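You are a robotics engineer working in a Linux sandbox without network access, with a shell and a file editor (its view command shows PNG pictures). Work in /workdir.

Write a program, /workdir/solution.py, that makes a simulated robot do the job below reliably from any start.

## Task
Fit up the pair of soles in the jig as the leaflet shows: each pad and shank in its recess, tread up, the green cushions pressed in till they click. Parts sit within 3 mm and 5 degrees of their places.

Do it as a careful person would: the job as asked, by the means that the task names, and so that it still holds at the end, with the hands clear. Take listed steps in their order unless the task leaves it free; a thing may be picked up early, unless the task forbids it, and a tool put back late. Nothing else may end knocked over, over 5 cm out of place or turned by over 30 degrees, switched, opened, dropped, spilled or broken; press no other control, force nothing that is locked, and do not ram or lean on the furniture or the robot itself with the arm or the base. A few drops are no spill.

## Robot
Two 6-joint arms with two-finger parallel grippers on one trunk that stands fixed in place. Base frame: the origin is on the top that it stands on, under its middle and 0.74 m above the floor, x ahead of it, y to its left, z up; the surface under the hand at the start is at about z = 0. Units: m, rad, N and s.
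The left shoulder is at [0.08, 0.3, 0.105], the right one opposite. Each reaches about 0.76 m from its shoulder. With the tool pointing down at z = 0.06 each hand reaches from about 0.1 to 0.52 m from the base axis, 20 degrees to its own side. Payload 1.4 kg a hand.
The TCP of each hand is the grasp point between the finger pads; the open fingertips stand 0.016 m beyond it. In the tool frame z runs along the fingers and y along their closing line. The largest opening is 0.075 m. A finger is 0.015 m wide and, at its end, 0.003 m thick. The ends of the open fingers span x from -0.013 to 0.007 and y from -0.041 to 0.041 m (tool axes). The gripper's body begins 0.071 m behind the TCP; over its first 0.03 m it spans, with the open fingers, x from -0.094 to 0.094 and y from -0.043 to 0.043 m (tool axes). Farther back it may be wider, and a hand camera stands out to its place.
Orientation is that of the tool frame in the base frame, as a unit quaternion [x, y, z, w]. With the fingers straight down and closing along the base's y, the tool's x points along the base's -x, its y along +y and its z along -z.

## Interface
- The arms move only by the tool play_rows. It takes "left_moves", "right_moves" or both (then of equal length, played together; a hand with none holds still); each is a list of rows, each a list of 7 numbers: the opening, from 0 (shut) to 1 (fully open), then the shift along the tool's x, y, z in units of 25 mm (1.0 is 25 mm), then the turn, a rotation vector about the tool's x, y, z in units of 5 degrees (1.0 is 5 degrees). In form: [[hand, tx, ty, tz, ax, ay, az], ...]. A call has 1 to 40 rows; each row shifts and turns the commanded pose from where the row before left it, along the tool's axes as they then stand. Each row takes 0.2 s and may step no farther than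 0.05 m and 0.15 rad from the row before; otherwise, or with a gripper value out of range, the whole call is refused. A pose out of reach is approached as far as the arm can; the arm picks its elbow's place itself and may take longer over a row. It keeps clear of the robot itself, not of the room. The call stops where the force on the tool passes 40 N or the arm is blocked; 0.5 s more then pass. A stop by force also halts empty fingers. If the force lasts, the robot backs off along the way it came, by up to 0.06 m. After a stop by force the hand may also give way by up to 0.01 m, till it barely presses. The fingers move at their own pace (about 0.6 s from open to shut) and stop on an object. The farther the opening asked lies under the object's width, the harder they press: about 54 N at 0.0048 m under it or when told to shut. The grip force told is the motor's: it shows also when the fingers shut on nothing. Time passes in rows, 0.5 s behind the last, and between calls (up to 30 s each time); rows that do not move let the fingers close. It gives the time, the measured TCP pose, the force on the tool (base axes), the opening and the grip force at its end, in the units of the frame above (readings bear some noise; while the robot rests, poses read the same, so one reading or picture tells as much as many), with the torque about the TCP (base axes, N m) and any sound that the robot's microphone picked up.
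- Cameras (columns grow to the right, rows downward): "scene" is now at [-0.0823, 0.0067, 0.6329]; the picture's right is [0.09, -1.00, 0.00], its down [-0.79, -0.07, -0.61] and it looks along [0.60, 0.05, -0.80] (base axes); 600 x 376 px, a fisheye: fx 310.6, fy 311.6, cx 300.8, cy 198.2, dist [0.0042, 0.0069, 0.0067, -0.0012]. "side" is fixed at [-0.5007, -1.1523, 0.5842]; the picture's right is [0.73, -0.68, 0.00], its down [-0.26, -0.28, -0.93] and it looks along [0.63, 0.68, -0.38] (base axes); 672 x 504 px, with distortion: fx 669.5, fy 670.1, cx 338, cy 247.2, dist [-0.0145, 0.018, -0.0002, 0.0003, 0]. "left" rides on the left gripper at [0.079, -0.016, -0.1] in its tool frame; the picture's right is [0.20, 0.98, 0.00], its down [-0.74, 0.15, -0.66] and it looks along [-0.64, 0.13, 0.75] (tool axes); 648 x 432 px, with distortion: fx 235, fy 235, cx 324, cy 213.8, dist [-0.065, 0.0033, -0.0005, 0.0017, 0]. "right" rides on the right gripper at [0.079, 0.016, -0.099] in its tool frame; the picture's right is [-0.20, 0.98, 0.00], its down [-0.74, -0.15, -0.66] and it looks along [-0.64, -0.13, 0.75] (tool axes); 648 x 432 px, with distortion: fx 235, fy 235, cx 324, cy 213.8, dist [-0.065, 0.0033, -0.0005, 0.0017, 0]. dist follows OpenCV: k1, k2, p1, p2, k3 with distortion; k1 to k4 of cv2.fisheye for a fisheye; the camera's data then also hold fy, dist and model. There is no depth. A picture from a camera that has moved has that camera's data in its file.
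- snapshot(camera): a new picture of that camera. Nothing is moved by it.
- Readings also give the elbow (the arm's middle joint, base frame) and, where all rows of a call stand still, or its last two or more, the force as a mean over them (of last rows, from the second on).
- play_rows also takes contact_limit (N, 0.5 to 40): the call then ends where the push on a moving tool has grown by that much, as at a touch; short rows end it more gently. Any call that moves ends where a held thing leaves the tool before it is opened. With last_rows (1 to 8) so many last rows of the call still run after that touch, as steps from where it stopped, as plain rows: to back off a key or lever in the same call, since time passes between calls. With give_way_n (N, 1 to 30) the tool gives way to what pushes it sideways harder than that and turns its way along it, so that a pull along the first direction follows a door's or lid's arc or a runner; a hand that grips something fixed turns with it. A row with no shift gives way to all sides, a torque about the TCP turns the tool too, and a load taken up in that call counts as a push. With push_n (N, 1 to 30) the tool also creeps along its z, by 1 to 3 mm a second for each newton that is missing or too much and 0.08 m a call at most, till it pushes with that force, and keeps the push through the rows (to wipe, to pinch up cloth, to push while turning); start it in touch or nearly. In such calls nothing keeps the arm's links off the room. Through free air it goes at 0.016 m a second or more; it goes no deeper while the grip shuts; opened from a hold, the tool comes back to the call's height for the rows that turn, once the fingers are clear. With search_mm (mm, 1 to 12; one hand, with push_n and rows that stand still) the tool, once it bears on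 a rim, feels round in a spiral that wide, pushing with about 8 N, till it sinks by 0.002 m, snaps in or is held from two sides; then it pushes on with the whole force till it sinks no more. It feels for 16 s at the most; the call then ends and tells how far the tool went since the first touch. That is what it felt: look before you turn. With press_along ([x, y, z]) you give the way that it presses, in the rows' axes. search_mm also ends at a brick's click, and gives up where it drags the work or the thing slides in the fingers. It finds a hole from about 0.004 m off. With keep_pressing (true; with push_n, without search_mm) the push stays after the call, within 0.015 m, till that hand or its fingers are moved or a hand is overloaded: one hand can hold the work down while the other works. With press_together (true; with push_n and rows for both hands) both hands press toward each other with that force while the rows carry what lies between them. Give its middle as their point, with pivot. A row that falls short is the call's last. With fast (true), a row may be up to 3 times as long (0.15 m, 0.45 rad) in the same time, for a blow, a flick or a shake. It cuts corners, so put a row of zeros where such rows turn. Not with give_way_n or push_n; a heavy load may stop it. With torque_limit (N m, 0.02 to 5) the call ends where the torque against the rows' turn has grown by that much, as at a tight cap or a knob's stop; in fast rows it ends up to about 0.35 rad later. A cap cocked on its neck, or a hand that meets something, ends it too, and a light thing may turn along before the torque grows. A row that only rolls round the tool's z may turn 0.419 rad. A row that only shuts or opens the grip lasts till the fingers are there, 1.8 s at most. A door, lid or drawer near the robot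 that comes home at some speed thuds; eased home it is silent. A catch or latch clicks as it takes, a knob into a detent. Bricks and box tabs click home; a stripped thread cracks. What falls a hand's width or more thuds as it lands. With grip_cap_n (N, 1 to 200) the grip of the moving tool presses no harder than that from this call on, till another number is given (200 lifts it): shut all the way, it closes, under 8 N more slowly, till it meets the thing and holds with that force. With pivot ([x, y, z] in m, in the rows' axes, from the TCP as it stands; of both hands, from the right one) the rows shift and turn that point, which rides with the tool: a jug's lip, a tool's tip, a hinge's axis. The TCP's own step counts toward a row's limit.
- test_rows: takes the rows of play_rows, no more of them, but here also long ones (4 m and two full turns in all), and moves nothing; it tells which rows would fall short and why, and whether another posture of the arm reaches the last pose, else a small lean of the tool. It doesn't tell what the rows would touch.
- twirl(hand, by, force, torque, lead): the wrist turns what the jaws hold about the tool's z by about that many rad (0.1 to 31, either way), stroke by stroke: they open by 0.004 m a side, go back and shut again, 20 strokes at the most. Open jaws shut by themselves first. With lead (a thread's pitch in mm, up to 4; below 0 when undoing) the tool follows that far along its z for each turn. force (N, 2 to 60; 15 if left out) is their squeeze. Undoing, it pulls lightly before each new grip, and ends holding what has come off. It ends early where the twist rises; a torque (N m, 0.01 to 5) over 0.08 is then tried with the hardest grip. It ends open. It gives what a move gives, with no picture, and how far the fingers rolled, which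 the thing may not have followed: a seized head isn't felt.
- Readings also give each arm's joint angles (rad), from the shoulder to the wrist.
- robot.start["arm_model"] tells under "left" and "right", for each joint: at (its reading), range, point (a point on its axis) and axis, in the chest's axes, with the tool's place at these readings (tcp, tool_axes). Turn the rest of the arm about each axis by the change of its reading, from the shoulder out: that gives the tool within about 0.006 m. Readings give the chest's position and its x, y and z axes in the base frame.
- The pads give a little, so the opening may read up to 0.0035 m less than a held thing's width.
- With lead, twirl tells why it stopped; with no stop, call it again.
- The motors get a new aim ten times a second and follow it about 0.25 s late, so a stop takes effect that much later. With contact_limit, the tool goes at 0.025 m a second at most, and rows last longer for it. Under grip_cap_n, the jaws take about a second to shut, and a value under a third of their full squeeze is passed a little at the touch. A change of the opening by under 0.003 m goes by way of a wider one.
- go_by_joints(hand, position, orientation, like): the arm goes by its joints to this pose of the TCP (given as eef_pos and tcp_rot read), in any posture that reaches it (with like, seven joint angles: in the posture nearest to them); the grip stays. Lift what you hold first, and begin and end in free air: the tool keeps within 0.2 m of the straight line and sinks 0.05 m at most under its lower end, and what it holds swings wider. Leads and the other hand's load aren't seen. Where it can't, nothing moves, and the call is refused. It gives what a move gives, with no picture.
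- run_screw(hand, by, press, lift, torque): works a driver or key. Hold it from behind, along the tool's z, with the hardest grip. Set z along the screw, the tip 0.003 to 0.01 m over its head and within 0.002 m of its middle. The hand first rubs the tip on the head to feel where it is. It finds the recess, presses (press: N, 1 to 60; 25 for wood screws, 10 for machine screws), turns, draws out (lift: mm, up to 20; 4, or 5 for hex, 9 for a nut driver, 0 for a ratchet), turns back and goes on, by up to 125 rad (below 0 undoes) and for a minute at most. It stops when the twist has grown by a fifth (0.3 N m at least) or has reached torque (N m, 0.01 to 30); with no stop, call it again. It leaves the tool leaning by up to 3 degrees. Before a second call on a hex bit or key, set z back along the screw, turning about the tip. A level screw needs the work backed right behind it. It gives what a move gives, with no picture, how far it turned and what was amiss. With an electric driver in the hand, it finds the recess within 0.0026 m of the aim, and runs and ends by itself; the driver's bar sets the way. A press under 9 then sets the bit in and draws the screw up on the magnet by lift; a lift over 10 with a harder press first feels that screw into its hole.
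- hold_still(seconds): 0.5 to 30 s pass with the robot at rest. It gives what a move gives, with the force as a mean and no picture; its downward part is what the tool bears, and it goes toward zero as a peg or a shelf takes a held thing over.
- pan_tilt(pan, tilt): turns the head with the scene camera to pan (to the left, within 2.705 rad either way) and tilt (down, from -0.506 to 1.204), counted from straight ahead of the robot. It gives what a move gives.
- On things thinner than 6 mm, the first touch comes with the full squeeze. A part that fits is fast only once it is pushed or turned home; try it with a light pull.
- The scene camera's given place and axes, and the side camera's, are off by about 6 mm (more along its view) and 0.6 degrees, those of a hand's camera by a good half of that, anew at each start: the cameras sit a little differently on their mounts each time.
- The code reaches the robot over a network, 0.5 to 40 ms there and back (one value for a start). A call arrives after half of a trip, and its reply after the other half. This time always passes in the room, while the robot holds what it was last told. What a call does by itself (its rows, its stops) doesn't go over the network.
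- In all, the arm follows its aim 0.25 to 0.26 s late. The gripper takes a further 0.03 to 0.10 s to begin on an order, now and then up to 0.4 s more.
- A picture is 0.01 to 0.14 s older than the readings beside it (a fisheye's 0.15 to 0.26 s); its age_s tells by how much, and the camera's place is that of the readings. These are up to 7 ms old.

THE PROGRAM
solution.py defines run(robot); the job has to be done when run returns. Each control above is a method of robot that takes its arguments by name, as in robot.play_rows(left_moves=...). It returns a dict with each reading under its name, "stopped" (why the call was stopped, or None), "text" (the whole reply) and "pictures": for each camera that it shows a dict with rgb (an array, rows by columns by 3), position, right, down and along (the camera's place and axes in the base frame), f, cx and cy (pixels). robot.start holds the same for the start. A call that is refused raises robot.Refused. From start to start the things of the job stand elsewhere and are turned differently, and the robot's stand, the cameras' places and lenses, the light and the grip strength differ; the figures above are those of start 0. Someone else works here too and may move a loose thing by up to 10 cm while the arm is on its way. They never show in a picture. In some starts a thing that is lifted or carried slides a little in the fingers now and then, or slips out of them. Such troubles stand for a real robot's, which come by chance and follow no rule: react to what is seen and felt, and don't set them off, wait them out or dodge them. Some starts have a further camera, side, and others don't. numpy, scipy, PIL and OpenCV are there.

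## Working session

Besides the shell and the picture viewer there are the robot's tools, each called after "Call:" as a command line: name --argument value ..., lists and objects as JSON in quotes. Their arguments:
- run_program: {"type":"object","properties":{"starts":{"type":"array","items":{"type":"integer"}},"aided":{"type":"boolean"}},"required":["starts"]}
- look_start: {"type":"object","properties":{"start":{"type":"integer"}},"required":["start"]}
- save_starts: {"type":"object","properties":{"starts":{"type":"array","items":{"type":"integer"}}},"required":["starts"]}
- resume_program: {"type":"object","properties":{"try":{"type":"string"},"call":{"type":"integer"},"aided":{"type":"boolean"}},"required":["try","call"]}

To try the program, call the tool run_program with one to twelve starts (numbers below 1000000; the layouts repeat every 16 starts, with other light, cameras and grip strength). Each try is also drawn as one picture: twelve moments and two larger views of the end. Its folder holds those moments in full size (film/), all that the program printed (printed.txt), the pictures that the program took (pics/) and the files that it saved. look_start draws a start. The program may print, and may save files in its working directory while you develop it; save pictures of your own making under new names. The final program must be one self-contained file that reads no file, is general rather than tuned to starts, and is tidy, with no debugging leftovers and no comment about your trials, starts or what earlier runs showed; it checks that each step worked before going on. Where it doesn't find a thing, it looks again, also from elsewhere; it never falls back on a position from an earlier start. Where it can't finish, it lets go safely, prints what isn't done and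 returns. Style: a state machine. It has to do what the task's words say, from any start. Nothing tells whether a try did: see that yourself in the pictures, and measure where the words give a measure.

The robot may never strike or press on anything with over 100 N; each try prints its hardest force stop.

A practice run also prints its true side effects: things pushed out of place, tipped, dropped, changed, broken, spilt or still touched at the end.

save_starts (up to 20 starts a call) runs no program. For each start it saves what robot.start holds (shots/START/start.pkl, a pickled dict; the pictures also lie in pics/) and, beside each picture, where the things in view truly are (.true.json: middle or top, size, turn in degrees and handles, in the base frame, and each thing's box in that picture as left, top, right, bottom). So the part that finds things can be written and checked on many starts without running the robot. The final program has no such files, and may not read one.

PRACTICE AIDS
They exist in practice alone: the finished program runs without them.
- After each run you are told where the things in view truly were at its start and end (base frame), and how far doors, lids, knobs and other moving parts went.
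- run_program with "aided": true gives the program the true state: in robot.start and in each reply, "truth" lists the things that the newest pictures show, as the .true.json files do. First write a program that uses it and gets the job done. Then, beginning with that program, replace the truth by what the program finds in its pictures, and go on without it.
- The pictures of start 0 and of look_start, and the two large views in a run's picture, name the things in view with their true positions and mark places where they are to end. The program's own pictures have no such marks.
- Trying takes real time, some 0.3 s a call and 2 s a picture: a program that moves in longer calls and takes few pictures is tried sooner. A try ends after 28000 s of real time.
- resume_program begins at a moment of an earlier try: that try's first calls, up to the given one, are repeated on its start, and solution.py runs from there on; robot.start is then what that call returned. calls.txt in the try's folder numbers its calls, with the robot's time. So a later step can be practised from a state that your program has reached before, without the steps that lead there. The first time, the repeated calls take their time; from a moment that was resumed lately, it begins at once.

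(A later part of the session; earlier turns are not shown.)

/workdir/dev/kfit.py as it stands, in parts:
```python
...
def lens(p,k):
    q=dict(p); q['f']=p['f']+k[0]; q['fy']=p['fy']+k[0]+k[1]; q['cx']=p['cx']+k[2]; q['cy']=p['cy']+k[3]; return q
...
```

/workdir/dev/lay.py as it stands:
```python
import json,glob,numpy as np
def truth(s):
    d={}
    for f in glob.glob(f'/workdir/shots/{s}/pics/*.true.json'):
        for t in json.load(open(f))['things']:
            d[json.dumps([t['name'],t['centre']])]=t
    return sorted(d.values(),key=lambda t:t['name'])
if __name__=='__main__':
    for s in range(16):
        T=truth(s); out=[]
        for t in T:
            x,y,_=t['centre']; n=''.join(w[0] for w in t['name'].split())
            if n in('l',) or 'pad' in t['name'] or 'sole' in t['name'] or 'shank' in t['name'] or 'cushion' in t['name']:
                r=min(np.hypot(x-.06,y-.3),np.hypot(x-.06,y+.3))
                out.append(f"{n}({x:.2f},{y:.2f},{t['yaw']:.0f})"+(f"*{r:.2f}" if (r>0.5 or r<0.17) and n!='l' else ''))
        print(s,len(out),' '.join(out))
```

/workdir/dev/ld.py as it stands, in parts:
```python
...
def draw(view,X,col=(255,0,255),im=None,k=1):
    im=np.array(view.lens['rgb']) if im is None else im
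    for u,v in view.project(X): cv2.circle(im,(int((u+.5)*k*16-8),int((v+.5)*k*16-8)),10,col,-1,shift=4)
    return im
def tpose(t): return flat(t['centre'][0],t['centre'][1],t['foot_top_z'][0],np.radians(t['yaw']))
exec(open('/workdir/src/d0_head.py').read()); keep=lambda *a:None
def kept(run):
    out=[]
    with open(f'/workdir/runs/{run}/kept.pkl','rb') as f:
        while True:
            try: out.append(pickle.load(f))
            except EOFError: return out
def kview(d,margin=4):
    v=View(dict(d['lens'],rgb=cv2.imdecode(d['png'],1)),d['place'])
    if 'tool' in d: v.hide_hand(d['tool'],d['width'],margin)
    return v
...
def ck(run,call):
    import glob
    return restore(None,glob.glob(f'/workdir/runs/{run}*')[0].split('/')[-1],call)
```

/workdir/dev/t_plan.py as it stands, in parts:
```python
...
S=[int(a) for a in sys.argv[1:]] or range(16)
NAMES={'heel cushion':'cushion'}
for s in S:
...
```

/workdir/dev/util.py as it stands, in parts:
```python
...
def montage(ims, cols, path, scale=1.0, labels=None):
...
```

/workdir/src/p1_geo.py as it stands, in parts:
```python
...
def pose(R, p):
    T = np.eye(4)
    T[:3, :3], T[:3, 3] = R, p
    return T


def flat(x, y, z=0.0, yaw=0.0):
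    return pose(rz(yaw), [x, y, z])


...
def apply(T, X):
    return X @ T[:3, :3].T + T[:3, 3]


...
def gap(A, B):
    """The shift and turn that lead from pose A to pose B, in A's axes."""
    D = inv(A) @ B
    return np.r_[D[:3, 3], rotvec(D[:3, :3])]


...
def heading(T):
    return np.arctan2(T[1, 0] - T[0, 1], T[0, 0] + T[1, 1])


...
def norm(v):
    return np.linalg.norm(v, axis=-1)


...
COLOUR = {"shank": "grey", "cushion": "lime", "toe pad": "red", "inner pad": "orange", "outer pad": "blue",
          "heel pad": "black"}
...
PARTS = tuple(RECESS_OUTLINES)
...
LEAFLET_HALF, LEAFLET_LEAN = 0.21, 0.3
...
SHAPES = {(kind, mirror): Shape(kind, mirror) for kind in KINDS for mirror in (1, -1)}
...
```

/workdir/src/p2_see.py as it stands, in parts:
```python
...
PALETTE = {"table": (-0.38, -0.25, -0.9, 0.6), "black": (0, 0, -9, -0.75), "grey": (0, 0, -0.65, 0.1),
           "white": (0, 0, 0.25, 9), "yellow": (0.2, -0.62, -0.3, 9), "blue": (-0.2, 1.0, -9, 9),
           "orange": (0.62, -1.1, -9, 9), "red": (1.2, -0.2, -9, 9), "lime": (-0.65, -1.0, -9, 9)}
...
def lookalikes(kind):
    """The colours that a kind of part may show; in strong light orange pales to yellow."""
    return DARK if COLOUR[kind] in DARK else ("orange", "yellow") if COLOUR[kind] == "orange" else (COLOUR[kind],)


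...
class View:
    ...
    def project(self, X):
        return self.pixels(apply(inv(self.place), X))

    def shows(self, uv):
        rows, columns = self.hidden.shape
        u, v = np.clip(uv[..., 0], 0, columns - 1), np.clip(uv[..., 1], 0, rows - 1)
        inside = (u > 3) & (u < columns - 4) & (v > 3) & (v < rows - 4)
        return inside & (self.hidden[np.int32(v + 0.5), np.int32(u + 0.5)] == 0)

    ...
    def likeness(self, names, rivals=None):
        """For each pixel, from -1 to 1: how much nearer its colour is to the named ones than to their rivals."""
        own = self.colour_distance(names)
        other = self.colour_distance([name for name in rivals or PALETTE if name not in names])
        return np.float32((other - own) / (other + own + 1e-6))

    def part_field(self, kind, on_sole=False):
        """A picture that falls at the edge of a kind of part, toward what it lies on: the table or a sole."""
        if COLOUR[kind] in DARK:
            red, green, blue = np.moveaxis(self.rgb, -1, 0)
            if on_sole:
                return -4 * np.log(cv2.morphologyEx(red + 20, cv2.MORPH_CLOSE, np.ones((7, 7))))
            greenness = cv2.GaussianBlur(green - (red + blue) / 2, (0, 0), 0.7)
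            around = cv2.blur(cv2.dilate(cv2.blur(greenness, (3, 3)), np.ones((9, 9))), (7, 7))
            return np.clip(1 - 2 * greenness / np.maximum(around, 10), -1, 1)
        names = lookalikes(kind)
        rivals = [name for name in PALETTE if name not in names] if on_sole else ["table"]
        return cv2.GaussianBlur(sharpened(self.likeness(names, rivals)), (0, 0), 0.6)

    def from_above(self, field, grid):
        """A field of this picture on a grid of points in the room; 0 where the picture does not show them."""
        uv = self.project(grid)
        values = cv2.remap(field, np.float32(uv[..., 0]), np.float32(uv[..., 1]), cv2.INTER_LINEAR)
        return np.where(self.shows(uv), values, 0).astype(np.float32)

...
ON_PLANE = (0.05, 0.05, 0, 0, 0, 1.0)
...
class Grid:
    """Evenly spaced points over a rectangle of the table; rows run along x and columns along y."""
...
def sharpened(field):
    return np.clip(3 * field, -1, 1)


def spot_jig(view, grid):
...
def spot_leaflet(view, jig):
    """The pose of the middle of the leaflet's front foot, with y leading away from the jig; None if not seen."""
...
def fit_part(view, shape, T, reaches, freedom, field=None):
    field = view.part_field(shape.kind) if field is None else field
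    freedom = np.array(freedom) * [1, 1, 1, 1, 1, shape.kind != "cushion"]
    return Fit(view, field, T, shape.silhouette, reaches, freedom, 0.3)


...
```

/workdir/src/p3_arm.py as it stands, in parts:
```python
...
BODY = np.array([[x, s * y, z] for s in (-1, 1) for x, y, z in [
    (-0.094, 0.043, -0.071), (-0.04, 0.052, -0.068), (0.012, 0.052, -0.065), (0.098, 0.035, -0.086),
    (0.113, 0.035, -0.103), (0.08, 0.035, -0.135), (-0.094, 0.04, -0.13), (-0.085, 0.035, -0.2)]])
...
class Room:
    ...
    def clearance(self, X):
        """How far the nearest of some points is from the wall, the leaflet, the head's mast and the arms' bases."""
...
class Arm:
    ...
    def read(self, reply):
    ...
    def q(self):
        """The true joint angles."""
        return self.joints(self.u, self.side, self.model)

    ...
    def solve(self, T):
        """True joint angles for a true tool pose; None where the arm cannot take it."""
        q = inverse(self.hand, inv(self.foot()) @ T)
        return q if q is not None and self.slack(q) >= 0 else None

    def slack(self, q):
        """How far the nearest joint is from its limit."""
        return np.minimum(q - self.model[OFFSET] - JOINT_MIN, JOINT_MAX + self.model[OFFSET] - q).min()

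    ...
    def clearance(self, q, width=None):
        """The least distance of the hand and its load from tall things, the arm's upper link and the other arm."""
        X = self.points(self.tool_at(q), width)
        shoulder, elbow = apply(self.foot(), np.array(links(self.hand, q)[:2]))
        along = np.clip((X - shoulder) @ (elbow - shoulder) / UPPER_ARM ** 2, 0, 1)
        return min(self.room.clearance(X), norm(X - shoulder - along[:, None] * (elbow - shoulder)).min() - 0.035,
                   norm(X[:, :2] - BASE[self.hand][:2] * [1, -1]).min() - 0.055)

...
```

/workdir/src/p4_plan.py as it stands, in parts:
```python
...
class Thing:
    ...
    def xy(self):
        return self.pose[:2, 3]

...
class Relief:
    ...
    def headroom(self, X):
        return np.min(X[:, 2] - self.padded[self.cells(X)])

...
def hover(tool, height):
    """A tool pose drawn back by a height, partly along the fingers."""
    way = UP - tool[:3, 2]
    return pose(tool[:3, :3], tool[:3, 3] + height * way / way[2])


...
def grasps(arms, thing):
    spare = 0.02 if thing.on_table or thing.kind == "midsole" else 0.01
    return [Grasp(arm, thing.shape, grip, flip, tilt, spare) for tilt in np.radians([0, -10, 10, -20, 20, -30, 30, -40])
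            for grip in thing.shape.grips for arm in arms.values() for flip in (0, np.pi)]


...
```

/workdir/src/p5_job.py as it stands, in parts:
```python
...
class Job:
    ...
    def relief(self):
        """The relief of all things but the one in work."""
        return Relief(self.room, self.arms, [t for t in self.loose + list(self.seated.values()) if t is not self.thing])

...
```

View /workdir/v/a.png

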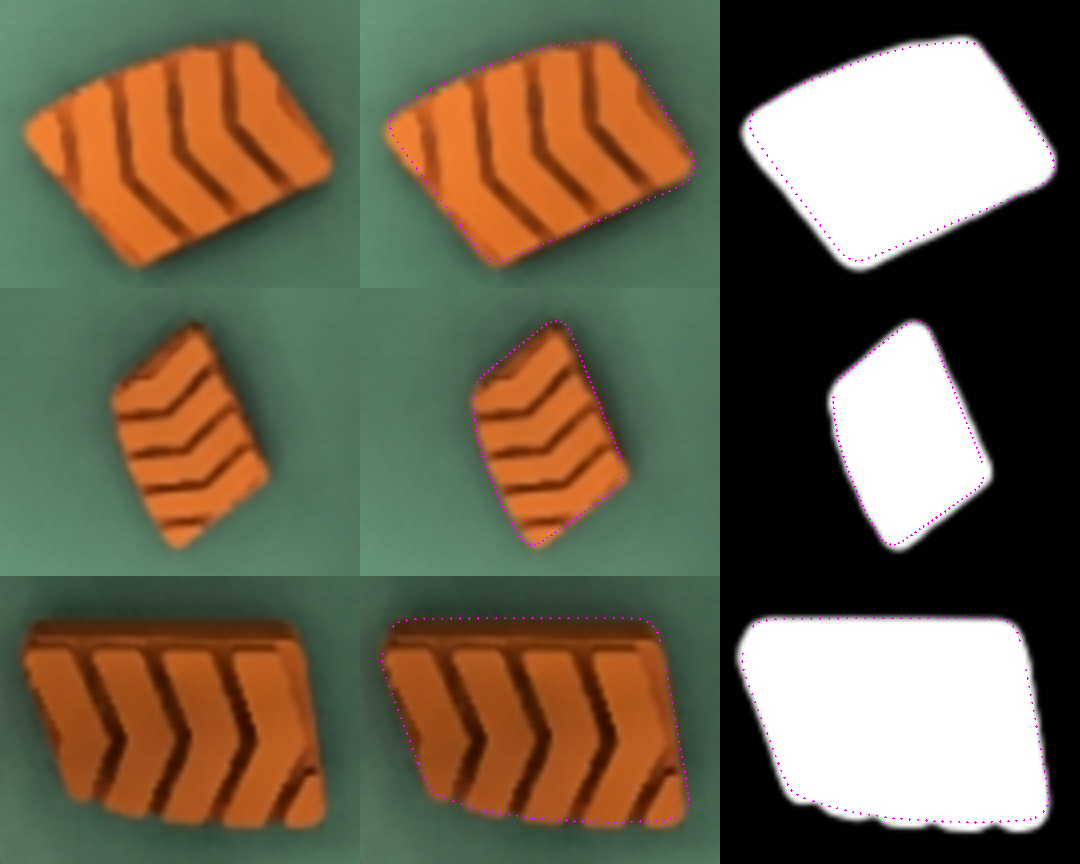

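```bash
cd /workdir; cp -r src src_bak3; python - <<'E'
import re
p='src/p2_see.py'; s=open(p).read()
old=s[s.index("        names = lookalikes(kind)\n        rivals"):s.index("    def from_above")]
new='''        if on_sole:
            return cv2.GaussianBlur(sharpened(self.likeness(lookalikes(kind))), (0, 0), 0.6)
        table = np.array(PALETTE["table"][:2])
        way = PALETTE[COLOUR[kind]][:2] - table
        share = np.float32((np.dstack([self.red, self.blue]) - table) @ way / (way @ way))
        core = cv2.erode(np.float32(share > 0.45), np.ones((3, 3)))
        full = (cv2.blur(core * np.minimum(share, 1.1), (25, 25)) + 0.01) / (cv2.blur(core, (25, 25)) + 0.01)
        return cv2.GaussianBlur(sharpened(2 * share / full - 1), (0, 0), 0.6)

'''
open(p,'w').write(s.replace(old,new))
E
cd dev; cat > t_rec.py <<'E'
# recognition of every on-table part in all kept hand pictures of some runs, against the truth
from ld import *
import collections
NAMES={'heel cushion':'cushion'}
res=collections.defaultdict(list)
for run in sys.argv[1:]:
    K=kept(run); seen=set()
    for i,d in enumerate(K):
        if 'tool' not in d or d['tag'] not in('find','pick','fetch') or not d['truth']: continue
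        v=None
        for t in d['truth']:
            n=NAMES.get(t['name'],t['name']); m=-1 if n.startswith('right') else 1; kind=n.replace('left ','').replace('right ','')
            if kind not in PARTS or t['foot_top_z'][0]>0.002 or t['tilt']>5: continue
            c=np.array(t['centre']); dist=norm(c-d['place'][:3,3]); key=(n,tuple(c.round(2)),tuple(d['place'][:3,3].round(2)))
            if dist>0.3 or key in seen: continue
            seen.add(key); v=v or kview(d)
            if not v.shows(v.project(c[None]))[0]: continue
            sh=SHAPES[kind,m]; T=flat(*c[:2],0,np.radians(t['yaw']))
            fit=fit_part(v,sh,T,(8,6,4,2,2),ON_PLANE)
            if fit.seen<0.8: continue
            e=gap(T,fit.pose); res[run,kind].append((fit.support,norm(e[:2])*1e3,abs(np.degrees(e[5])),i))
for k,r in sorted(res.items(),key=lambda x:x[0][::-1]):
    r=np.array(r); print(k,len(r),'support min %.2f (pic %d) med %.2f | err med %.1f max %.1f mm | yaw med %.1f max %.1f'%(r[:,0].min(),r[r[:,0].argmin(),3],np.median(r[:,0]),np.median(r[:,1]),r[:,1].max(),np.median(r[:,2]),r[:,2].max()))
E
python t_rec.py 022_start0 022_start2 022_start3 022_start12 020_start5; grep -n -A1 "drag" ../runs/022_*/log.txt | grep "drag" | cut -c1-220
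```

```text
('020_start5', 'cushion') 6 support min 0.75 (pic 1) med 0.84 | err med 2.5 max 3.8 mm | yaw med 0.0 max 0.0
('022_start0', 'cushion') 11 support min 0.70 (pic 30) med 0.79 | err med 1.7 max 3.4 mm | yaw med 0.0 max 0.0
('022_start12', 'cushion') 17 support min 0.73 (pic 96) med 0.89 | err med 2.3 max 5.2 mm | yaw med 0.0 max 0.0
('022_start2', 'cushion') 6 support min 0.82 (pic 42) med 0.84 | err med 1.8 max 2.5 mm | yaw med 0.0 max 0.0
('022_start3', 'cushion') 12 support min 0.58 (pic 43) med 0.82 | err med 2.5 max 6.3 mm | yaw med 0.0 max 0.0
('020_start5', 'heel pad') 2 support min 0.89 (pic 34) med 0.91 | err med 2.6 max 2.9 mm | yaw med 0.6 max 0.6
('022_start0', 'heel pad') 7 support min 0.84 (pic 61) med 0.90 | err med 1.4 max 1.6 mm | yaw med 0.4 max 1.0
('022_start12', 'heel pad') 8 support min 0.79 (pic 56) med 0.93 | err med 2.5 max 4.2 mm | yaw med 0.3 max 2.4
('022_start2', 'heel pad') 8 support min 0.79 (pic 76) med 0.87 | err med 1.0 max 3.4 mm | yaw med 0.2 max 3.6
('022_start3', 'heel pad') 15 support min 0.69 (pic 90) med 0.87 | err med 2.4 max 3.4 mm | yaw med 0.5 max 2.3
('020_start5', 'inner pad') 10 support min 0.87 (pic 18) med 0.90 | err med 2.1 max 5.6 mm | yaw med 0.2 max 1.0
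('022_start0', 'inner pad') 32 support min 0.65 (pic 166) med 0.90 | err med 1.2 max 3.9 mm | yaw med 0.4 max 1.5
('022_start12', 'inner pad') 27 support min 0.81 (pic 53) med 0.90 | err med 1.8 max 4.2 mm | yaw med 0.2 max 0.8
('022_start2', 'inner pad') 7 support min 0.85 (pic 57) med 0.87 | err med 2.0 max 2.8 mm | yaw med 0.4 max 0.9
('022_start3', 'inner pad') 38 support min 0.54 (pic 180) med 0.92 | err med 1.2 max 9.2 mm | yaw med 0.5 max 1.5
('020_start5', 'outer pad') 7 support min 0.49 (pic 52) med 0.85 | err med 2.2 max 4.2 mm | yaw med 1.0 max 3.7
('022_start0', 'outer pad') 13 support min 0.77 (pic 58) med 0.87 | err med 1.9 max 3.2 mm | yaw med 0.5 max 1.0
('022_start12', 'outer pad') 9 support min 0.74 (pic 57) med 0.85 | err med 1.8 max 4.1 mm | yaw med 0.3 max 0.8
('022_start2', 'outer pad') 7 support min 0.73 (pic 33) med 0.78 | err med 1.3 max 1.9 mm | yaw med 0.5 max 2.7
('022_start3', 'outer pad') 8 support min 0.77 (pic 85) med 0.85 | err med 3.3 max 4.8 mm | yaw med 0.4 max 1.5
('020_start5', 'shank') 4 support min 0.89 (pic 4) med 0.93 | err med 1.7 max 2.6 mm | yaw med 0.5 max 0.8
('022_start0', 'shank') 8 support min 0.90 (pic 51) med 0.92 | err med 1.0 max 2.8 mm | yaw med 0.7 max 1.0
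('022_start12', 'shank') 6 support min 0.78 (pic 51) med 0.92 | err med 1.1 max 2.9 mm | yaw med 0.2 max 0.4
('022_start2', 'shank') 8 support min 0.76 (pic 47) med 0.91 | err med 1.3 max 1.9 mm | yaw med 0.4 max 1.2
('022_start3', 'shank') 8 support min 0.86 (pic 57) med 0.93 | err med 1.9 max 4.0 mm | yaw med 0.4 max 1.3
('020_start5', 'toe pad') 6 support min 0.77 (pic 4) med 0.90 | err med 3.6 max 5.7 mm | yaw med 0.2 max 0.9
('022_start0', 'toe pad') 14 support min 0.81 (pic 52) med 0.92 | err med 1.8 max 3.6 mm | yaw med 0.3 max 0.8
('022_start12', 'toe pad') 15 support min 0.76 (pic 46) med 0.85 | err med 1.1 max 5.0 mm | yaw med 0.5 max 1.2
('022_start2', 'toe pad') 6 support min 0.79 (pic 65) med 0.89 | err med 1.8 max 3.1 mm | yaw med 0.4 max 0.9
('022_start3', 'toe pad') 18 support min 0.74 (pic 127) med 0.88 | err med 2.0 max 4.4 mm | yaw med 0.5 max 1.3
../runs/022_start0/log.txt:464:[ 907.2] drag left [0.0869 0.0233 0.    ] [-0.8957 -0.2712  2.4663  1.1463  0.0427 -1.3274]
../runs/022_start0/log.txt:467:[ 921.8]    dragged [ -4.6  -6.   -0.7  16.4 -16.9  -1.7] ([0.205, 0.202, 0.006], 68.0, 0, [0.0, 0.011])
../runs/022_start0/log.txt:713:[1345.8] drag right [-0.13  0.    0.  ] [-0.5561  0.6922  1.4884  0.3977  0.3057  1.1227]
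../runs/022_start0/log.txt:716:[1358.1]    dragged [  0.7 -11.3   4.6  30.5   0.6   3.1] ([0.52, -0.496, 0.006], -112.0, 180, [0.0, 0.011])
../runs/022_start12/log.txt:224:[ 328.5] drag right [-0.2028  0.0544  0.    ] [-0.6274  1.0796  1.0264  0.1364  0.2875 -1.7955]
../runs/022_start12/log.txt:227:[ 343.3]    dragged [ -2.7  10.8   0.7 -36.5 -12.7  11.3] ([0.608, -0.687, 0.005], 170.0, 180, [0.0, 0.01])
../runs/022_start12/log.txt:242:[ 362.7] drag right [-0.1202  0.1202  0.    ] [-0.8953  0.9373  1.0171  0.4503 -0.0125 -0.0063]
../runs/022_start12/log.txt:245:[ 378.6]    dragged [-2.7  2.  -1.7  0.4 -5.1 -7.6] ([0.33, -0.673, 0.006], -163.0, 0, [0.0, 0.011])
../runs/022_start12/log.txt:320:[ 530.5] drag right [-0.21  0.    0.  ] [-0.7766  1.1016  0.9717  0.2034  0.403   1.2436]
../runs/022_start12/log.txt:323:[ 544.9]    dragged [  1.1  -8.4   2.6  41.6 -14.2   4.7] ([0.606, -0.687, 0.005], 170.0, 180, [0.0, 0.01])
../runs/022_start12/log.txt:348:[ 578.3] drag right [-0.21  0.    0.  ] [-0.6193  1.1776  0.5994  0.6644  0.232  -1.071 ]
../runs/022_start12/log.txt:351:[ 596.2]    dragged [-2.8  0.8 -2.4 -3.   9.1  1.4] ([0.401, -0.687, 0.005], 169.0, 180, [0.0, 0.01])
../runs/022_start3/log.txt:353:[ 605.0] drag left [-0.21  0.    0.  ] [ 0.2631  0.9897  0.9237  0.4954 -0.0058  0.0076]
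../runs/022_start3/log.txt:356:[ 622.4]    dragged [ 9.1 -1.1  0.9 -1.  21.9  3.2] ([0.666, 0.456, 0.006], 83.0, 0, [0.0, 0.011])
```

```bash
cd /workdir/dev; python - <<'E'
from lay import *
for s in range(16):
    out=[]
    for t in truth(s):
        x,y,_=t['centre']; n=t['name']
        if any(k in n for k in('pad','sole','shank','cushion')):
            r=min(np.hypot(x-.06,y-.3),np.hypot(x-.06,y+.3)); b=np.degrees(np.arctan2(y-np.sign(y)*.3,x-.06))
            if r>0.5 or r<0.17: out.append(f"{n}({x:.2f},{y:.2f}) r{r:.2f} rel{(t['yaw']-b+90)%180-90:.0f}")
    print(s,' | '.join(out))
E
```

```text
0 heel pad(0.18,-0.33) r0.12 rel-75 | left inner pad(0.59,-0.51) r0.57 rel-68 | left outer pad(0.54,0.03) r0.55 rel-51 | right toe pad(0.12,0.18) r0.13 rel-47
1 heel pad(0.17,-0.21) r0.14 rel78 | right inner pad(0.15,0.26) r0.10 rel84
2 heel pad(0.65,-0.41) r0.60 rel85 | left outer pad(0.56,0.19) r0.51 rel-36 | shank(0.10,0.17) r0.13 rel-76
3 heel cushion(0.52,-0.09) r0.51 rel5 | left outer pad(0.68,0.46) r0.64 rel69
4 left inner pad(0.65,-0.66) r0.69 rel59 | left toe pad(0.28,-0.80) r0.55 rel-27 | shank(0.59,0.15) r0.56 rel-31 | shank(0.38,-0.77) r0.57 rel8
5 right toe pad(0.17,0.25) r0.12 rel-88
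6 heel cushion(0.58,0.12) r0.55 rel-68 | heel cushion(0.54,-0.53) r0.53 rel32 | heel pad(0.63,-0.67) r0.68 rel84
7 left inner pad(0.47,-0.64) r0.53 rel-52 | left toe pad(0.31,-0.80) r0.55 rel12 | right toe pad(0.58,0.06) r0.57 rel-76 | shank(0.51,0.04) r0.52 rel-53
8 heel pad(0.55,0.42) r0.50 rel55 | right outer pad(0.20,-0.38) r0.16 rel-72 | right toe pad(0.13,0.22) r0.11 rel-33
9 heel pad(0.43,-0.68) r0.53 rel76 | heel pad(0.10,0.14) r0.16 rel-7 | left toe pad(0.55,-0.74) r0.66 rel64 | right inner pad(0.59,0.08) r0.57 rel79
10 heel cushion(0.18,0.23) r0.14 rel77 | heel cushion(0.11,-0.43) r0.14 rel-35 | right outer pad(0.19,-0.35) r0.14 rel77 | right toe pad(0.64,0.18) r0.59 rel-62
11 heel cushion(0.61,-0.28) r0.55 rel-21 | left outer pad(0.60,0.27) r0.54 rel-51 | right inner pad(0.19,0.27) r0.14 rel-55 | shank(0.09,-0.16) r0.14 rel-79
12 heel cushion(0.55,-0.59) r0.57 rel39 | heel pad(0.45,-0.79) r0.63 rel68 | left outer pad(0.54,0.07) r0.53 rel68 | shank(0.64,-0.71) r0.71 rel-29
13 left inner pad(0.62,-0.41) r0.57 rel-71 | right inner pad(0.12,0.19) r0.12 rel-43 | shank(0.62,0.24) r0.56 rel-55
14 heel pad(0.16,0.17) r0.16 rel88 | left inner pad(0.51,-0.65) r0.57 rel6 | left outer pad(0.63,0.18) r0.58 rel-34 | left toe pad(0.58,-0.48) r0.56 rel63
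15 heel pad(0.18,0.31) r0.12 rel-21 | left inner pad(0.60,-0.35) r0.54 rel88 | left outer pad(0.57,0.26) r0.51 rel-37 | shank(0.54,-0.57) r0.55 rel77
```

```bash
cd /workdir; grep -n "SETBACK\|CK" runs/022_start2/log.txt | grep -B3 -m2 SETBACK | cut -c1-150; grep -n "TRIAL\|SETBACK\|plan \|held\|width" runs/022_start3/log.txt | grep -v "neither\|CK" | cut -c1-210 | sed -n 1,60p
```

```text
359:[ 613.9] CK 309 find outer pad
362:[ 626.3] CK 313 plan left outer pad
364:[ 626.3] CK 313 fetch left outer pad
365:[ 626.3] SETBACK fetch neither arm can get at the left outer pad
--
368:[ 628.8] CK 314 find left outer pad
371:[ 629.8] CK 316 plan left outer pad
373:[ 629.8] CK 316 fetch left outer pad
374:[ 629.8] SETBACK fetch neither arm can get at the left outer pad
132:[ 185.4] plan left midsole ('left', np.float64(0.0), True, array([0.3701, 0.074 ]))
137:[ 203.3]    width 57.5 of 56.8 [ 0.1 -0.3 -0.3 -2.1  0.6 -9. ]
139:[ 204.8]    held 0.94 0.42 [ 0.5  0.4  0.4  0.5 -2.7  8.2] ([0.235, -0.047, 0.04], -85.0, 0, [0.027, 0.052]) 0.027275894547631054
142:[ 209.7]    held 0.93 0.42 [-0.  -0.  -0.   0.2 -0.4  0.5] ([0.369, 0.074, 0.039], -90.0, 0, [0.026, 0.052]) 0.026674586943142828
154:[ 228.8] plan right midsole ('left', np.float64(10.0), True, array([0.3695, 0.185 ]))
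159:[ 237.7]    width 58.3 of 56.8 [ 0.4 -1.5  1.4  7.8 -0.1 -8.2]
161:[ 239.2]    held 0.94 0.39 [ 1.1 -0.7 -0.2 -6.2  3.2 -1.9] ([0.279, 0.309, 0.04], -93.0, 0, [0.027, 0.053]) 0.02796590948759111
164:[ 244.3]    held 0.9 0.39 [ 0.   0.  -0.  -0.3  0.9 -0.9] ([0.37, 0.185, 0.039], -90.0, 0, [0.027, 0.052]) 0.027429373731258436
176:[ 262.7] plan left shank ('right', np.float64(-20.0), True, array([0.3571, 0.0675]))
181:[ 280.8]    width 22.2 of 25.3 [-0.5 -0.2  1.3  6.2 -0.4  7.1]
183:[ 282.3]    held 0.3 0.49 [ 2.5  7.8  0.   0.   0.  13.5] ([0.42, -0.047, 0.035], -54.0, 1, [0.03, 0.041]) 0.029610942876340016
189:[ 300.8] TRIAL left shank 45 [  4.6   3.9   3.5  12.5  -8.9 -12.8] ([0.372, 0.063, 0.039], -84.0, 1, [0.034, 0.044])
194:[ 315.8] TRIAL left shank 330 [ 0.4 -0.1  3.6  2.3 -1.7 -8.8] ([0.368, 0.066, 0.039], -84.0, 1, [0.034, 0.044])
199:[ 330.4] TRIAL left shank 45 [  3.4   4.8   3.8   8.5  -4.  -13.8] ([0.371, 0.066, 0.039], -85.0, 1, [0.034, 0.045])
208:[ 346.4] plan left shank ('left', np.float64(0.0), True, array([0.3571, 0.0675]))
213:[ 364.1]    width 25.1 of 25.3 [ 1.3 -0.2  1.   0.7  3.9 -9.5]
215:[ 365.6]    held 0.9 0.57 [  0.1  -0.5   0.   -0.    0.  -17.3] ([0.326, -0.033, 0.034], -35.0, 1, [0.029, 0.039]) 0.028752422031131705
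221:[ 383.9] TRIAL left shank 135 [-0.4 -0.4  1.4  8.5  7.8  6.3] ([0.358, 0.068, 0.036], -90.0, 0, [0.031, 0.041])
231:[ 392.8] plan right shank ('left', np.float64(0.0), False, array([0.28, 0.38]))
236:[ 402.4]    width 25.3 of 25.3 [-0.1 -2.4  1.3  8.8 -1.6 -1.8]
238:[ 403.9]    held 0.76 0.66 [-1.9 -0.2  0.   0.  -0.  39.6] ([0.222, 0.648, 0.035], 153.0, 0, [0.03, 0.04]) 0.03047896346342956
245:[ 421.3] plan right shank ('left', np.float64(0.0), True, array([0.3564, 0.1913]))
250:[ 429.7]    width 25.4 of 25.3 [ 1.6 -0.5  1.4  1.5  7.3  6.1]
253:[ 432.6]    width 26.3 of 25.3 [-0.8 -1.   0.4  6.  -6.4 -9. ]
255:[ 434.1]    held 0.81 0.61 [  0.7  -0.6   0.   -0.   -0.  -25. ] ([0.281, 0.38, 0.034], 19.0, 1, [0.029, 0.039]) 0.02877515177674226
261:[ 454.3] TRIAL right shank 45 [-0.2  0.7  0.8 14.3 -2.1 -9.7] ([0.358, 0.191, 0.036], -90.0, 1, [0.031, 0.042])
272:[ 460.1] plan right cushion ('left', np.float64(0.0), True, array([0.3095, 0.187 ]))
279:[ 469.6]    width 28.5 of 30.0 [ 0.4  2.  -1.2 -8.   3.3  7.3]
281:[ 471.1]    held 0.8 0.65 [-2.2 -0.9 -0.   0.  -0.   0. ] ([0.307, 0.447, 0.035], -169.0, 3, [0.029, 0.041]) 0.029463574497185424
288:[ 489.8] TRIAL right cushion 180 [ 0.2  1.4 -0.7  4.7 -5.2  0.5] ([0.311, 0.187, 0.036], -170.0, 2, [0.031, 0.042])
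295:[ 502.4] plan left cushion ('right', np.float64(-20.0), True, array([0.3101, 0.0712]))
304:[ 514.7]    width 28.3 of 30.0 [-0.8 -0.2 -0.9 -3.8  0.1 -4.7]
306:[ 516.2]    held 0.56 0.75 [ 0.1  0.6 -0.   0.   0.  -0. ] ([0.518, -0.093, 0.036], 29.0, 1, [0.03, 0.041]) 0.030390385988097162
313:[ 534.5] TRIAL left cushion 15 [  0.2   1.6   0.1   0.6   9.2 -25. ] ([0.311, 0.071, 0.035], 28.0, 0, [0.03, 0.04])
320:[ 541.2] plan right outer pad ('left', np.float64(-20.0), True, array([0.4156, 0.2095]))
325:[ 559.4]    width 32.4 of 33.6 [ 1.1 -1.2  0.1  5.8  2.1  6.3]
327:[ 561.1]    held 0.7 0.56 [ 1.8 -2.5 -0.  -0.   0.  -8.2] ([0.256, -0.174, 0.036], -132.0, 1, [0.03, 0.042]) 0.030800730993037033
333:[ 580.6] TRIAL right outer pad 135 [0.  0.3 0.7 7.2 0.7 1.4] ([0.418, 0.211, 0.036], -90.0, 0, [0.03, 0.042])
351:[ 605.0] plan left outer pad None
369:[ 640.0] plan right toe pad ('left', np.float64(0.0), False, array([0.4 , 0.46]))
377:[ 652.2]    width 33.1 of 34.1 [ 1.  -0.1  0.8  4.4  5.5 10.5]
379:[ 653.8]    held 0.87 0.69 [ 1.8  0.6 -0.  -0.   0.  -6.1] ([0.38, 0.6, 0.032], -114.0, 1, [0.026, 0.038]) 0.02429412486389782
386:[ 668.0] plan right toe pad ('left', np.float64(0.0), True, array([0.4721, 0.1839]))
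393:[ 679.9]    width 33.0 of 34.1 [-1.5 -0.8  0.3 -0.7 -5.  -7.2]
395:[ 681.4]    held 0.75 0.62 [  0.1  -1.2  -0.   -0.    0.  -31.4] ([0.401, 0.46, 0.035], 100.0, 0, [0.029, 0.04]) 0.029294989226678655
404:[ 705.3] TRIAL right toe pad 345 [  0.6  -0.    0.5  -5.2  -3.1 -22.2] ([0.473, 0.182, 0.036], -90.0, 1, [0.03, 0.042])
422:[ 728.0] plan right heel pad ('left', np.float64(0.0), True, array([0.2632, 0.1867]))
428:[ 737.1]    width 35.1 of 36.4 [ -2.   -1.4   0.2   6.3  -5.3 -12. ]
430:[ 738.6]    held 0.86 0.69 [ -0.8  -1.6  -0.   -0.    0.  -21. ] ([0.259, 0.529, 0.034], 132.0, 1, [0.028, 0.039]) 0.027976186365243412
439:[ 763.2] TRIAL right heel pad 270 [  0.6  -0.4   0.5 -15.6   9.8  -4.9] ([0.263, 0.187, 0.036], -90.0, 1, [0.03, 0.043])
453:[ 783.7] plan left inner pad ('right', np.float64(0.0), False, array([ 0.38, -0.06]))
468:[ 798.0] plan left inner pad ('right', np.float64(0.0), False, array([ 0.38, -0.06]))
483:[ 811.8] plan left inner pad ('right', np.float64(0.0), False, array([ 0.38, -0.06]))
498:[ 825.8] plan left inner pad ('right', np.float64(0.0), False, array([ 0.38, -0.06]))
513:[ 840.1] plan left inner pad ('right', np.float64(0.0), False, array([ 0.38, -0.06]))
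518:[ 848.1]    width 43.9 of 44.8 [-1.5  0.5  0.3 -0.2 -3.2  5.7]
520:[ 849.6]    held 0.72 0.67 [ 0.4 -1.4 -0.   0.  -0.   8.4] ([0.397, -0.255, 0.035], 133.0, 0, [0.029, 0.04]) 0.029414506245029167
532:[ 876.4] plan left inner pad ('left', np.float64(0.0), True, array([0.4273, 0.0981]))
544:[ 913.2] plan left inner pad ('left', np.float64(0.0), True, array([0.4273, 0.0981]))
556:[ 948.5] plan left inner pad ('left', np.float64(0.0), True, array([0.4273, 0.0981]))
```

```bash
cd /workdir; sed -n 172,186p runs/022_start3/log.txt | cut -c1-200; sed -n 359,365p runs/022_start2/log.txt | cut -c1-200; cd dev; python - <<'E'
from ld import *
job,state=ck('022_start2',313)
print(state,[(t.kind,t.xy.round(3),t.shape is not None) for t in job.loose], job.room.jig[:2,3], job.room.leaflet[:2,3], np.degrees(heading(job.room.leaflet)))
th=job.thing; rel=job.relief()
for g in grasps(job.arms,th):
    tool=th.pose@g.tool; q=g.arm.solve(tool)
    if q is not None: print(g.arm.hand,np.degrees(g.tilt).round(),round(g.width,3),q.round(2),'slack %.2f'%g.arm.slack(q),'hover',g.arm.solve(hover(tool,.035)) is not None,'clear %.3f'%g.arm.clearance(q,g.opening),'body %.3f'%apply(tool,BODY)[:,2].min(),'head %.4f'%rel.headroom(apply(tool,g.points)))
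print([ (t['centre'],t['yaw']) for t in truth(2) if t['name']=='leaflet'])
E
```

```text
[ 259.1] CK 114 find shank
[ 262.7]    pic 41 find
[ 262.7]    match left shank 0.97 1.0 [ 0.4148 -0.0511  0.    ] -60.7 [   -2.5    -1.7     0.     -0.     -0.  -1060.2]
[ 262.7] CK 116 plan left shank
[ 262.7] plan left shank ('right', np.float64(-20.0), True, array([0.3571, 0.0675]))
[ 262.7] CK 116 pick left shank
[ 278.2]    pic 42 pick
[ 278.2]    match left shank 0.9 1.0 [ 0.4146 -0.0494 -0.    ] -61.3 [-1.5  0.7 -0.  -0.  -0.  -9.3]
[ 279.9]    settle [ 0.6 -0.1  0.1 -3.4  1.5 -4. ]
[ 280.8]    width 22.2 of 25.3 [-0.5 -0.2  1.3  6.2 -0.4  7.1]
[ 282.3]    pic 43 pick
[ 282.3]    held 0.3 0.49 [ 2.5  7.8  0.   0.   0.  13.5] ([0.42, -0.047, 0.035], -54.0, 1, [0.03, 0.041]) 0.029610942876340016
[ 282.3] CK 125 place left shank
[ 287.6]    pic 44 place
[ 287.6]    place 0.94 0.5 [ 0.7 -0.4 -0.5  0.2  0.1  2.5]
[ 613.9] CK 309 find outer pad
[ 626.3]    pic 85 find
[ 626.3]    match left outer pad 0.94 1.0 [0.5593 0.1908 0.    ] -48.2 [  -3.2   -1.8    0.    -0.     0.  -842. ]
[ 626.3] CK 313 plan left outer pad
[ 626.3] plan left outer pad None
[ 626.3] CK 313 fetch left outer pad
[ 626.3] SETBACK fetch neither arm can get at the left outer pad
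recover [('toe pad', array([0.264, 0.378]), False), ('toe pad', array([ 0.368, -0.39 ]), True), ('inner pad', array([0.365, 0.344]), False), ('inner pad', array([ 0.537, -0.443]), False), ('outer pad', array([ 0.297, -0.498]), False), ('outer pad', array([0.559, 0.191]), True), ('heel pad', array([ 0.646, -0.41 ]), False)] [ 0.3707 -0.0703] [ 0.5558 -0.043 ] -90.21353633026439
left -10.0 0.034 [-0.2   1.1   0.56  1.39  0.14 -0.93] slack 0.07 hover False clear -0.010 body 0.083 head 0.0043
left -10.0 0.045 [-0.24  1.09  0.58  1.37 -0.13  0.83] slack 0.09 hover False clear -0.034 body 0.083 head 0.0043
left -20.0 0.034 [-0.25  0.91  0.93  1.12  0.28 -0.95] slack 0.39 hover True clear -0.012 body 0.069 head 0.0043
left -20.0 0.045 [-0.19  0.88  0.98  1.07 -0.27  0.85] slack 0.44 hover True clear -0.018 body 0.069 head 0.0043
left -30.0 0.034 [-0.31  0.79  1.16  0.92  0.44 -0.97] slack 0.59 hover True clear -0.009 body 0.047 head 0.0043
left -30.0 0.045 [-0.14  0.76  1.23  0.84 -0.42  0.86] slack 0.67 hover True clear -0.001 body 0.047 head 0.0043
left 30.0 0.034 [-0.44  0.73  1.46  0.76  0.47  2.02] slack 0.01 hover True clear -0.004 body 0.035 head 0.0043
left -40.0 0.034 [-0.36  0.72  1.35  0.73  0.6  -0.98] slack 0.78 hover True clear -0.008 body 0.023 head 0.0043
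left -40.0 0.045 [-0.09  0.67  1.43  0.62 -0.57  0.86] slack 0.89 hover True clear 0.017 body 0.023 head 0.0043
[([0.642, -0.079, 0.133], -86.0)]
```

```bash
cd /workdir/dev; cat > w12.py <<'E'
from ld import *
ims=[]
for run in ('022_start2','022_start3','022_start12','022_start0'):
    K=kept(run); v=kview(K[0]); s,J=spot_jig(v,Grid((0.1,-0.6),(0.64,0.6),0.006)); L=spot_leaflet(v,J)
    t=[t for t in truth(int(run.split('start')[1])) if t['name']=='leaflet'][0]; print(t, L[:2,3],np.degrees(heading(L)))
    X=apply(L,np.array([[x,LEAFLET_LEAN*z,z] for x in np.linspace(-.21,.21,30) for z in (0,0.27)]+[[x,LEAFLET_LEAN*z,z] for x in (-.21,.21) for z in np.linspace(0,.27,20)]))
    big=cv2.resize(np.array(v.lens['rgb']),None,fx=2,fy=2,interpolation=cv2.INTER_CUBIC)
    ims.append(draw(v,X,im=big,k=2)[:420,200:1000])
montage(ims,2,'/workdir/v/a.png',1)
E
python w12.py
```

```text
{'name': 'leaflet', 'centre': [0.642, -0.079, 0.133], 'size': [0.42, 0.193, 0.265], 'yaw': -86.0, 'tilt': 0, 'foot_top_z': [0.0, 0.265], 'box': [-26, 178, 198, 471]} [ 0.5505 -0.0449] -90.95596302755696Traceback (most recent call last):
  File "/workdir/dev/w12.py", line 5, in <module>
    t=[t for t in truth(int(run.split('start')[1])) if t['name']=='leaflet'][0]; print(t, L[:2,3],np.degrees(heading(L)))
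      ~~~~~~~~~~~~~~~~~~~~~~~~~~~~~~~~~~~~~~~~~~~~~~~~~~~~~~~~~~~~~~~~~~~~~~^^^
IndexError: list index out of range
```

View /workdir/v/a.png

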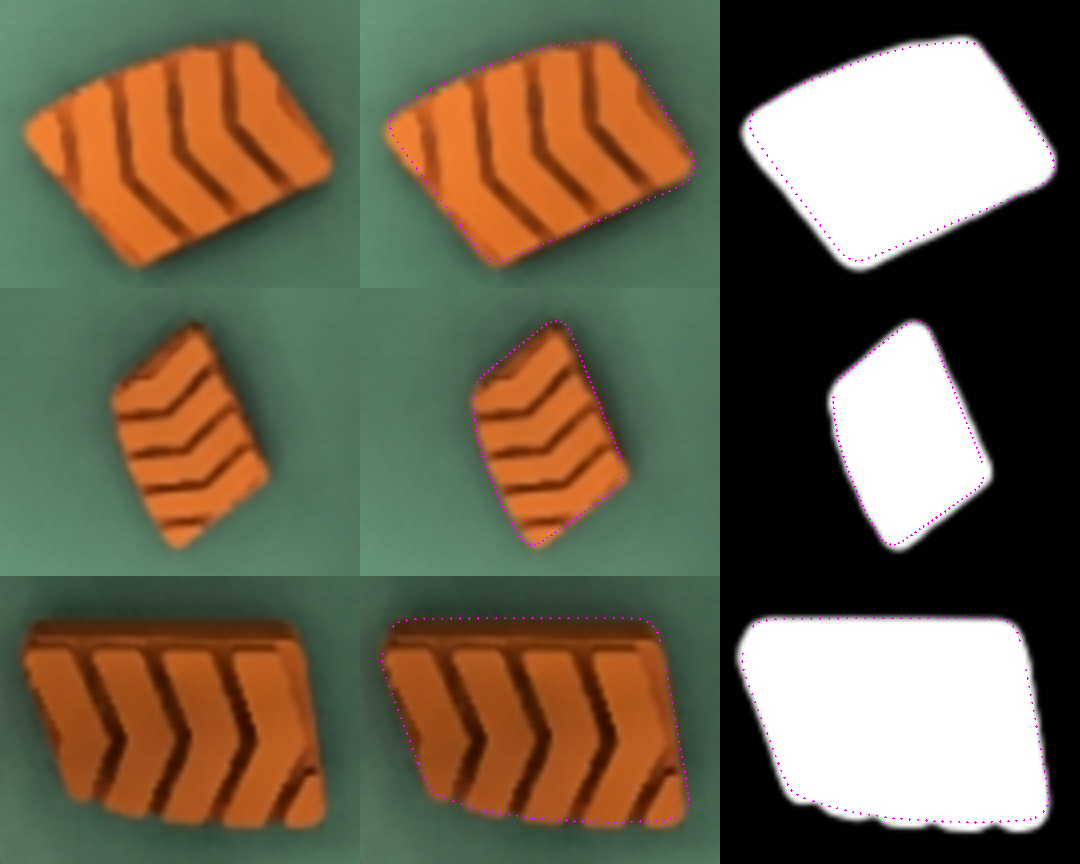

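```bash
cd /workdir/dev; sed -i "s/if t\['name'\]=='leaflet'\]\[0\]; print(t,/if t['name']=='leaflet']; print([(x['centre'],x['yaw']) for x in t],/" w12.py; python w12.py
```

```text
[([0.642, -0.079, 0.133], -86.0)] [ 0.5505 -0.0449] -90.95596302755696
[] [0.5743 0.1271] -89.47649863111742
[] [ 0.54   -0.3048] -88.54735127885772
[([0.658, -0.227, 0.133], -90.0)] [ 0.5515 -0.2198] -88.79426545687394
```

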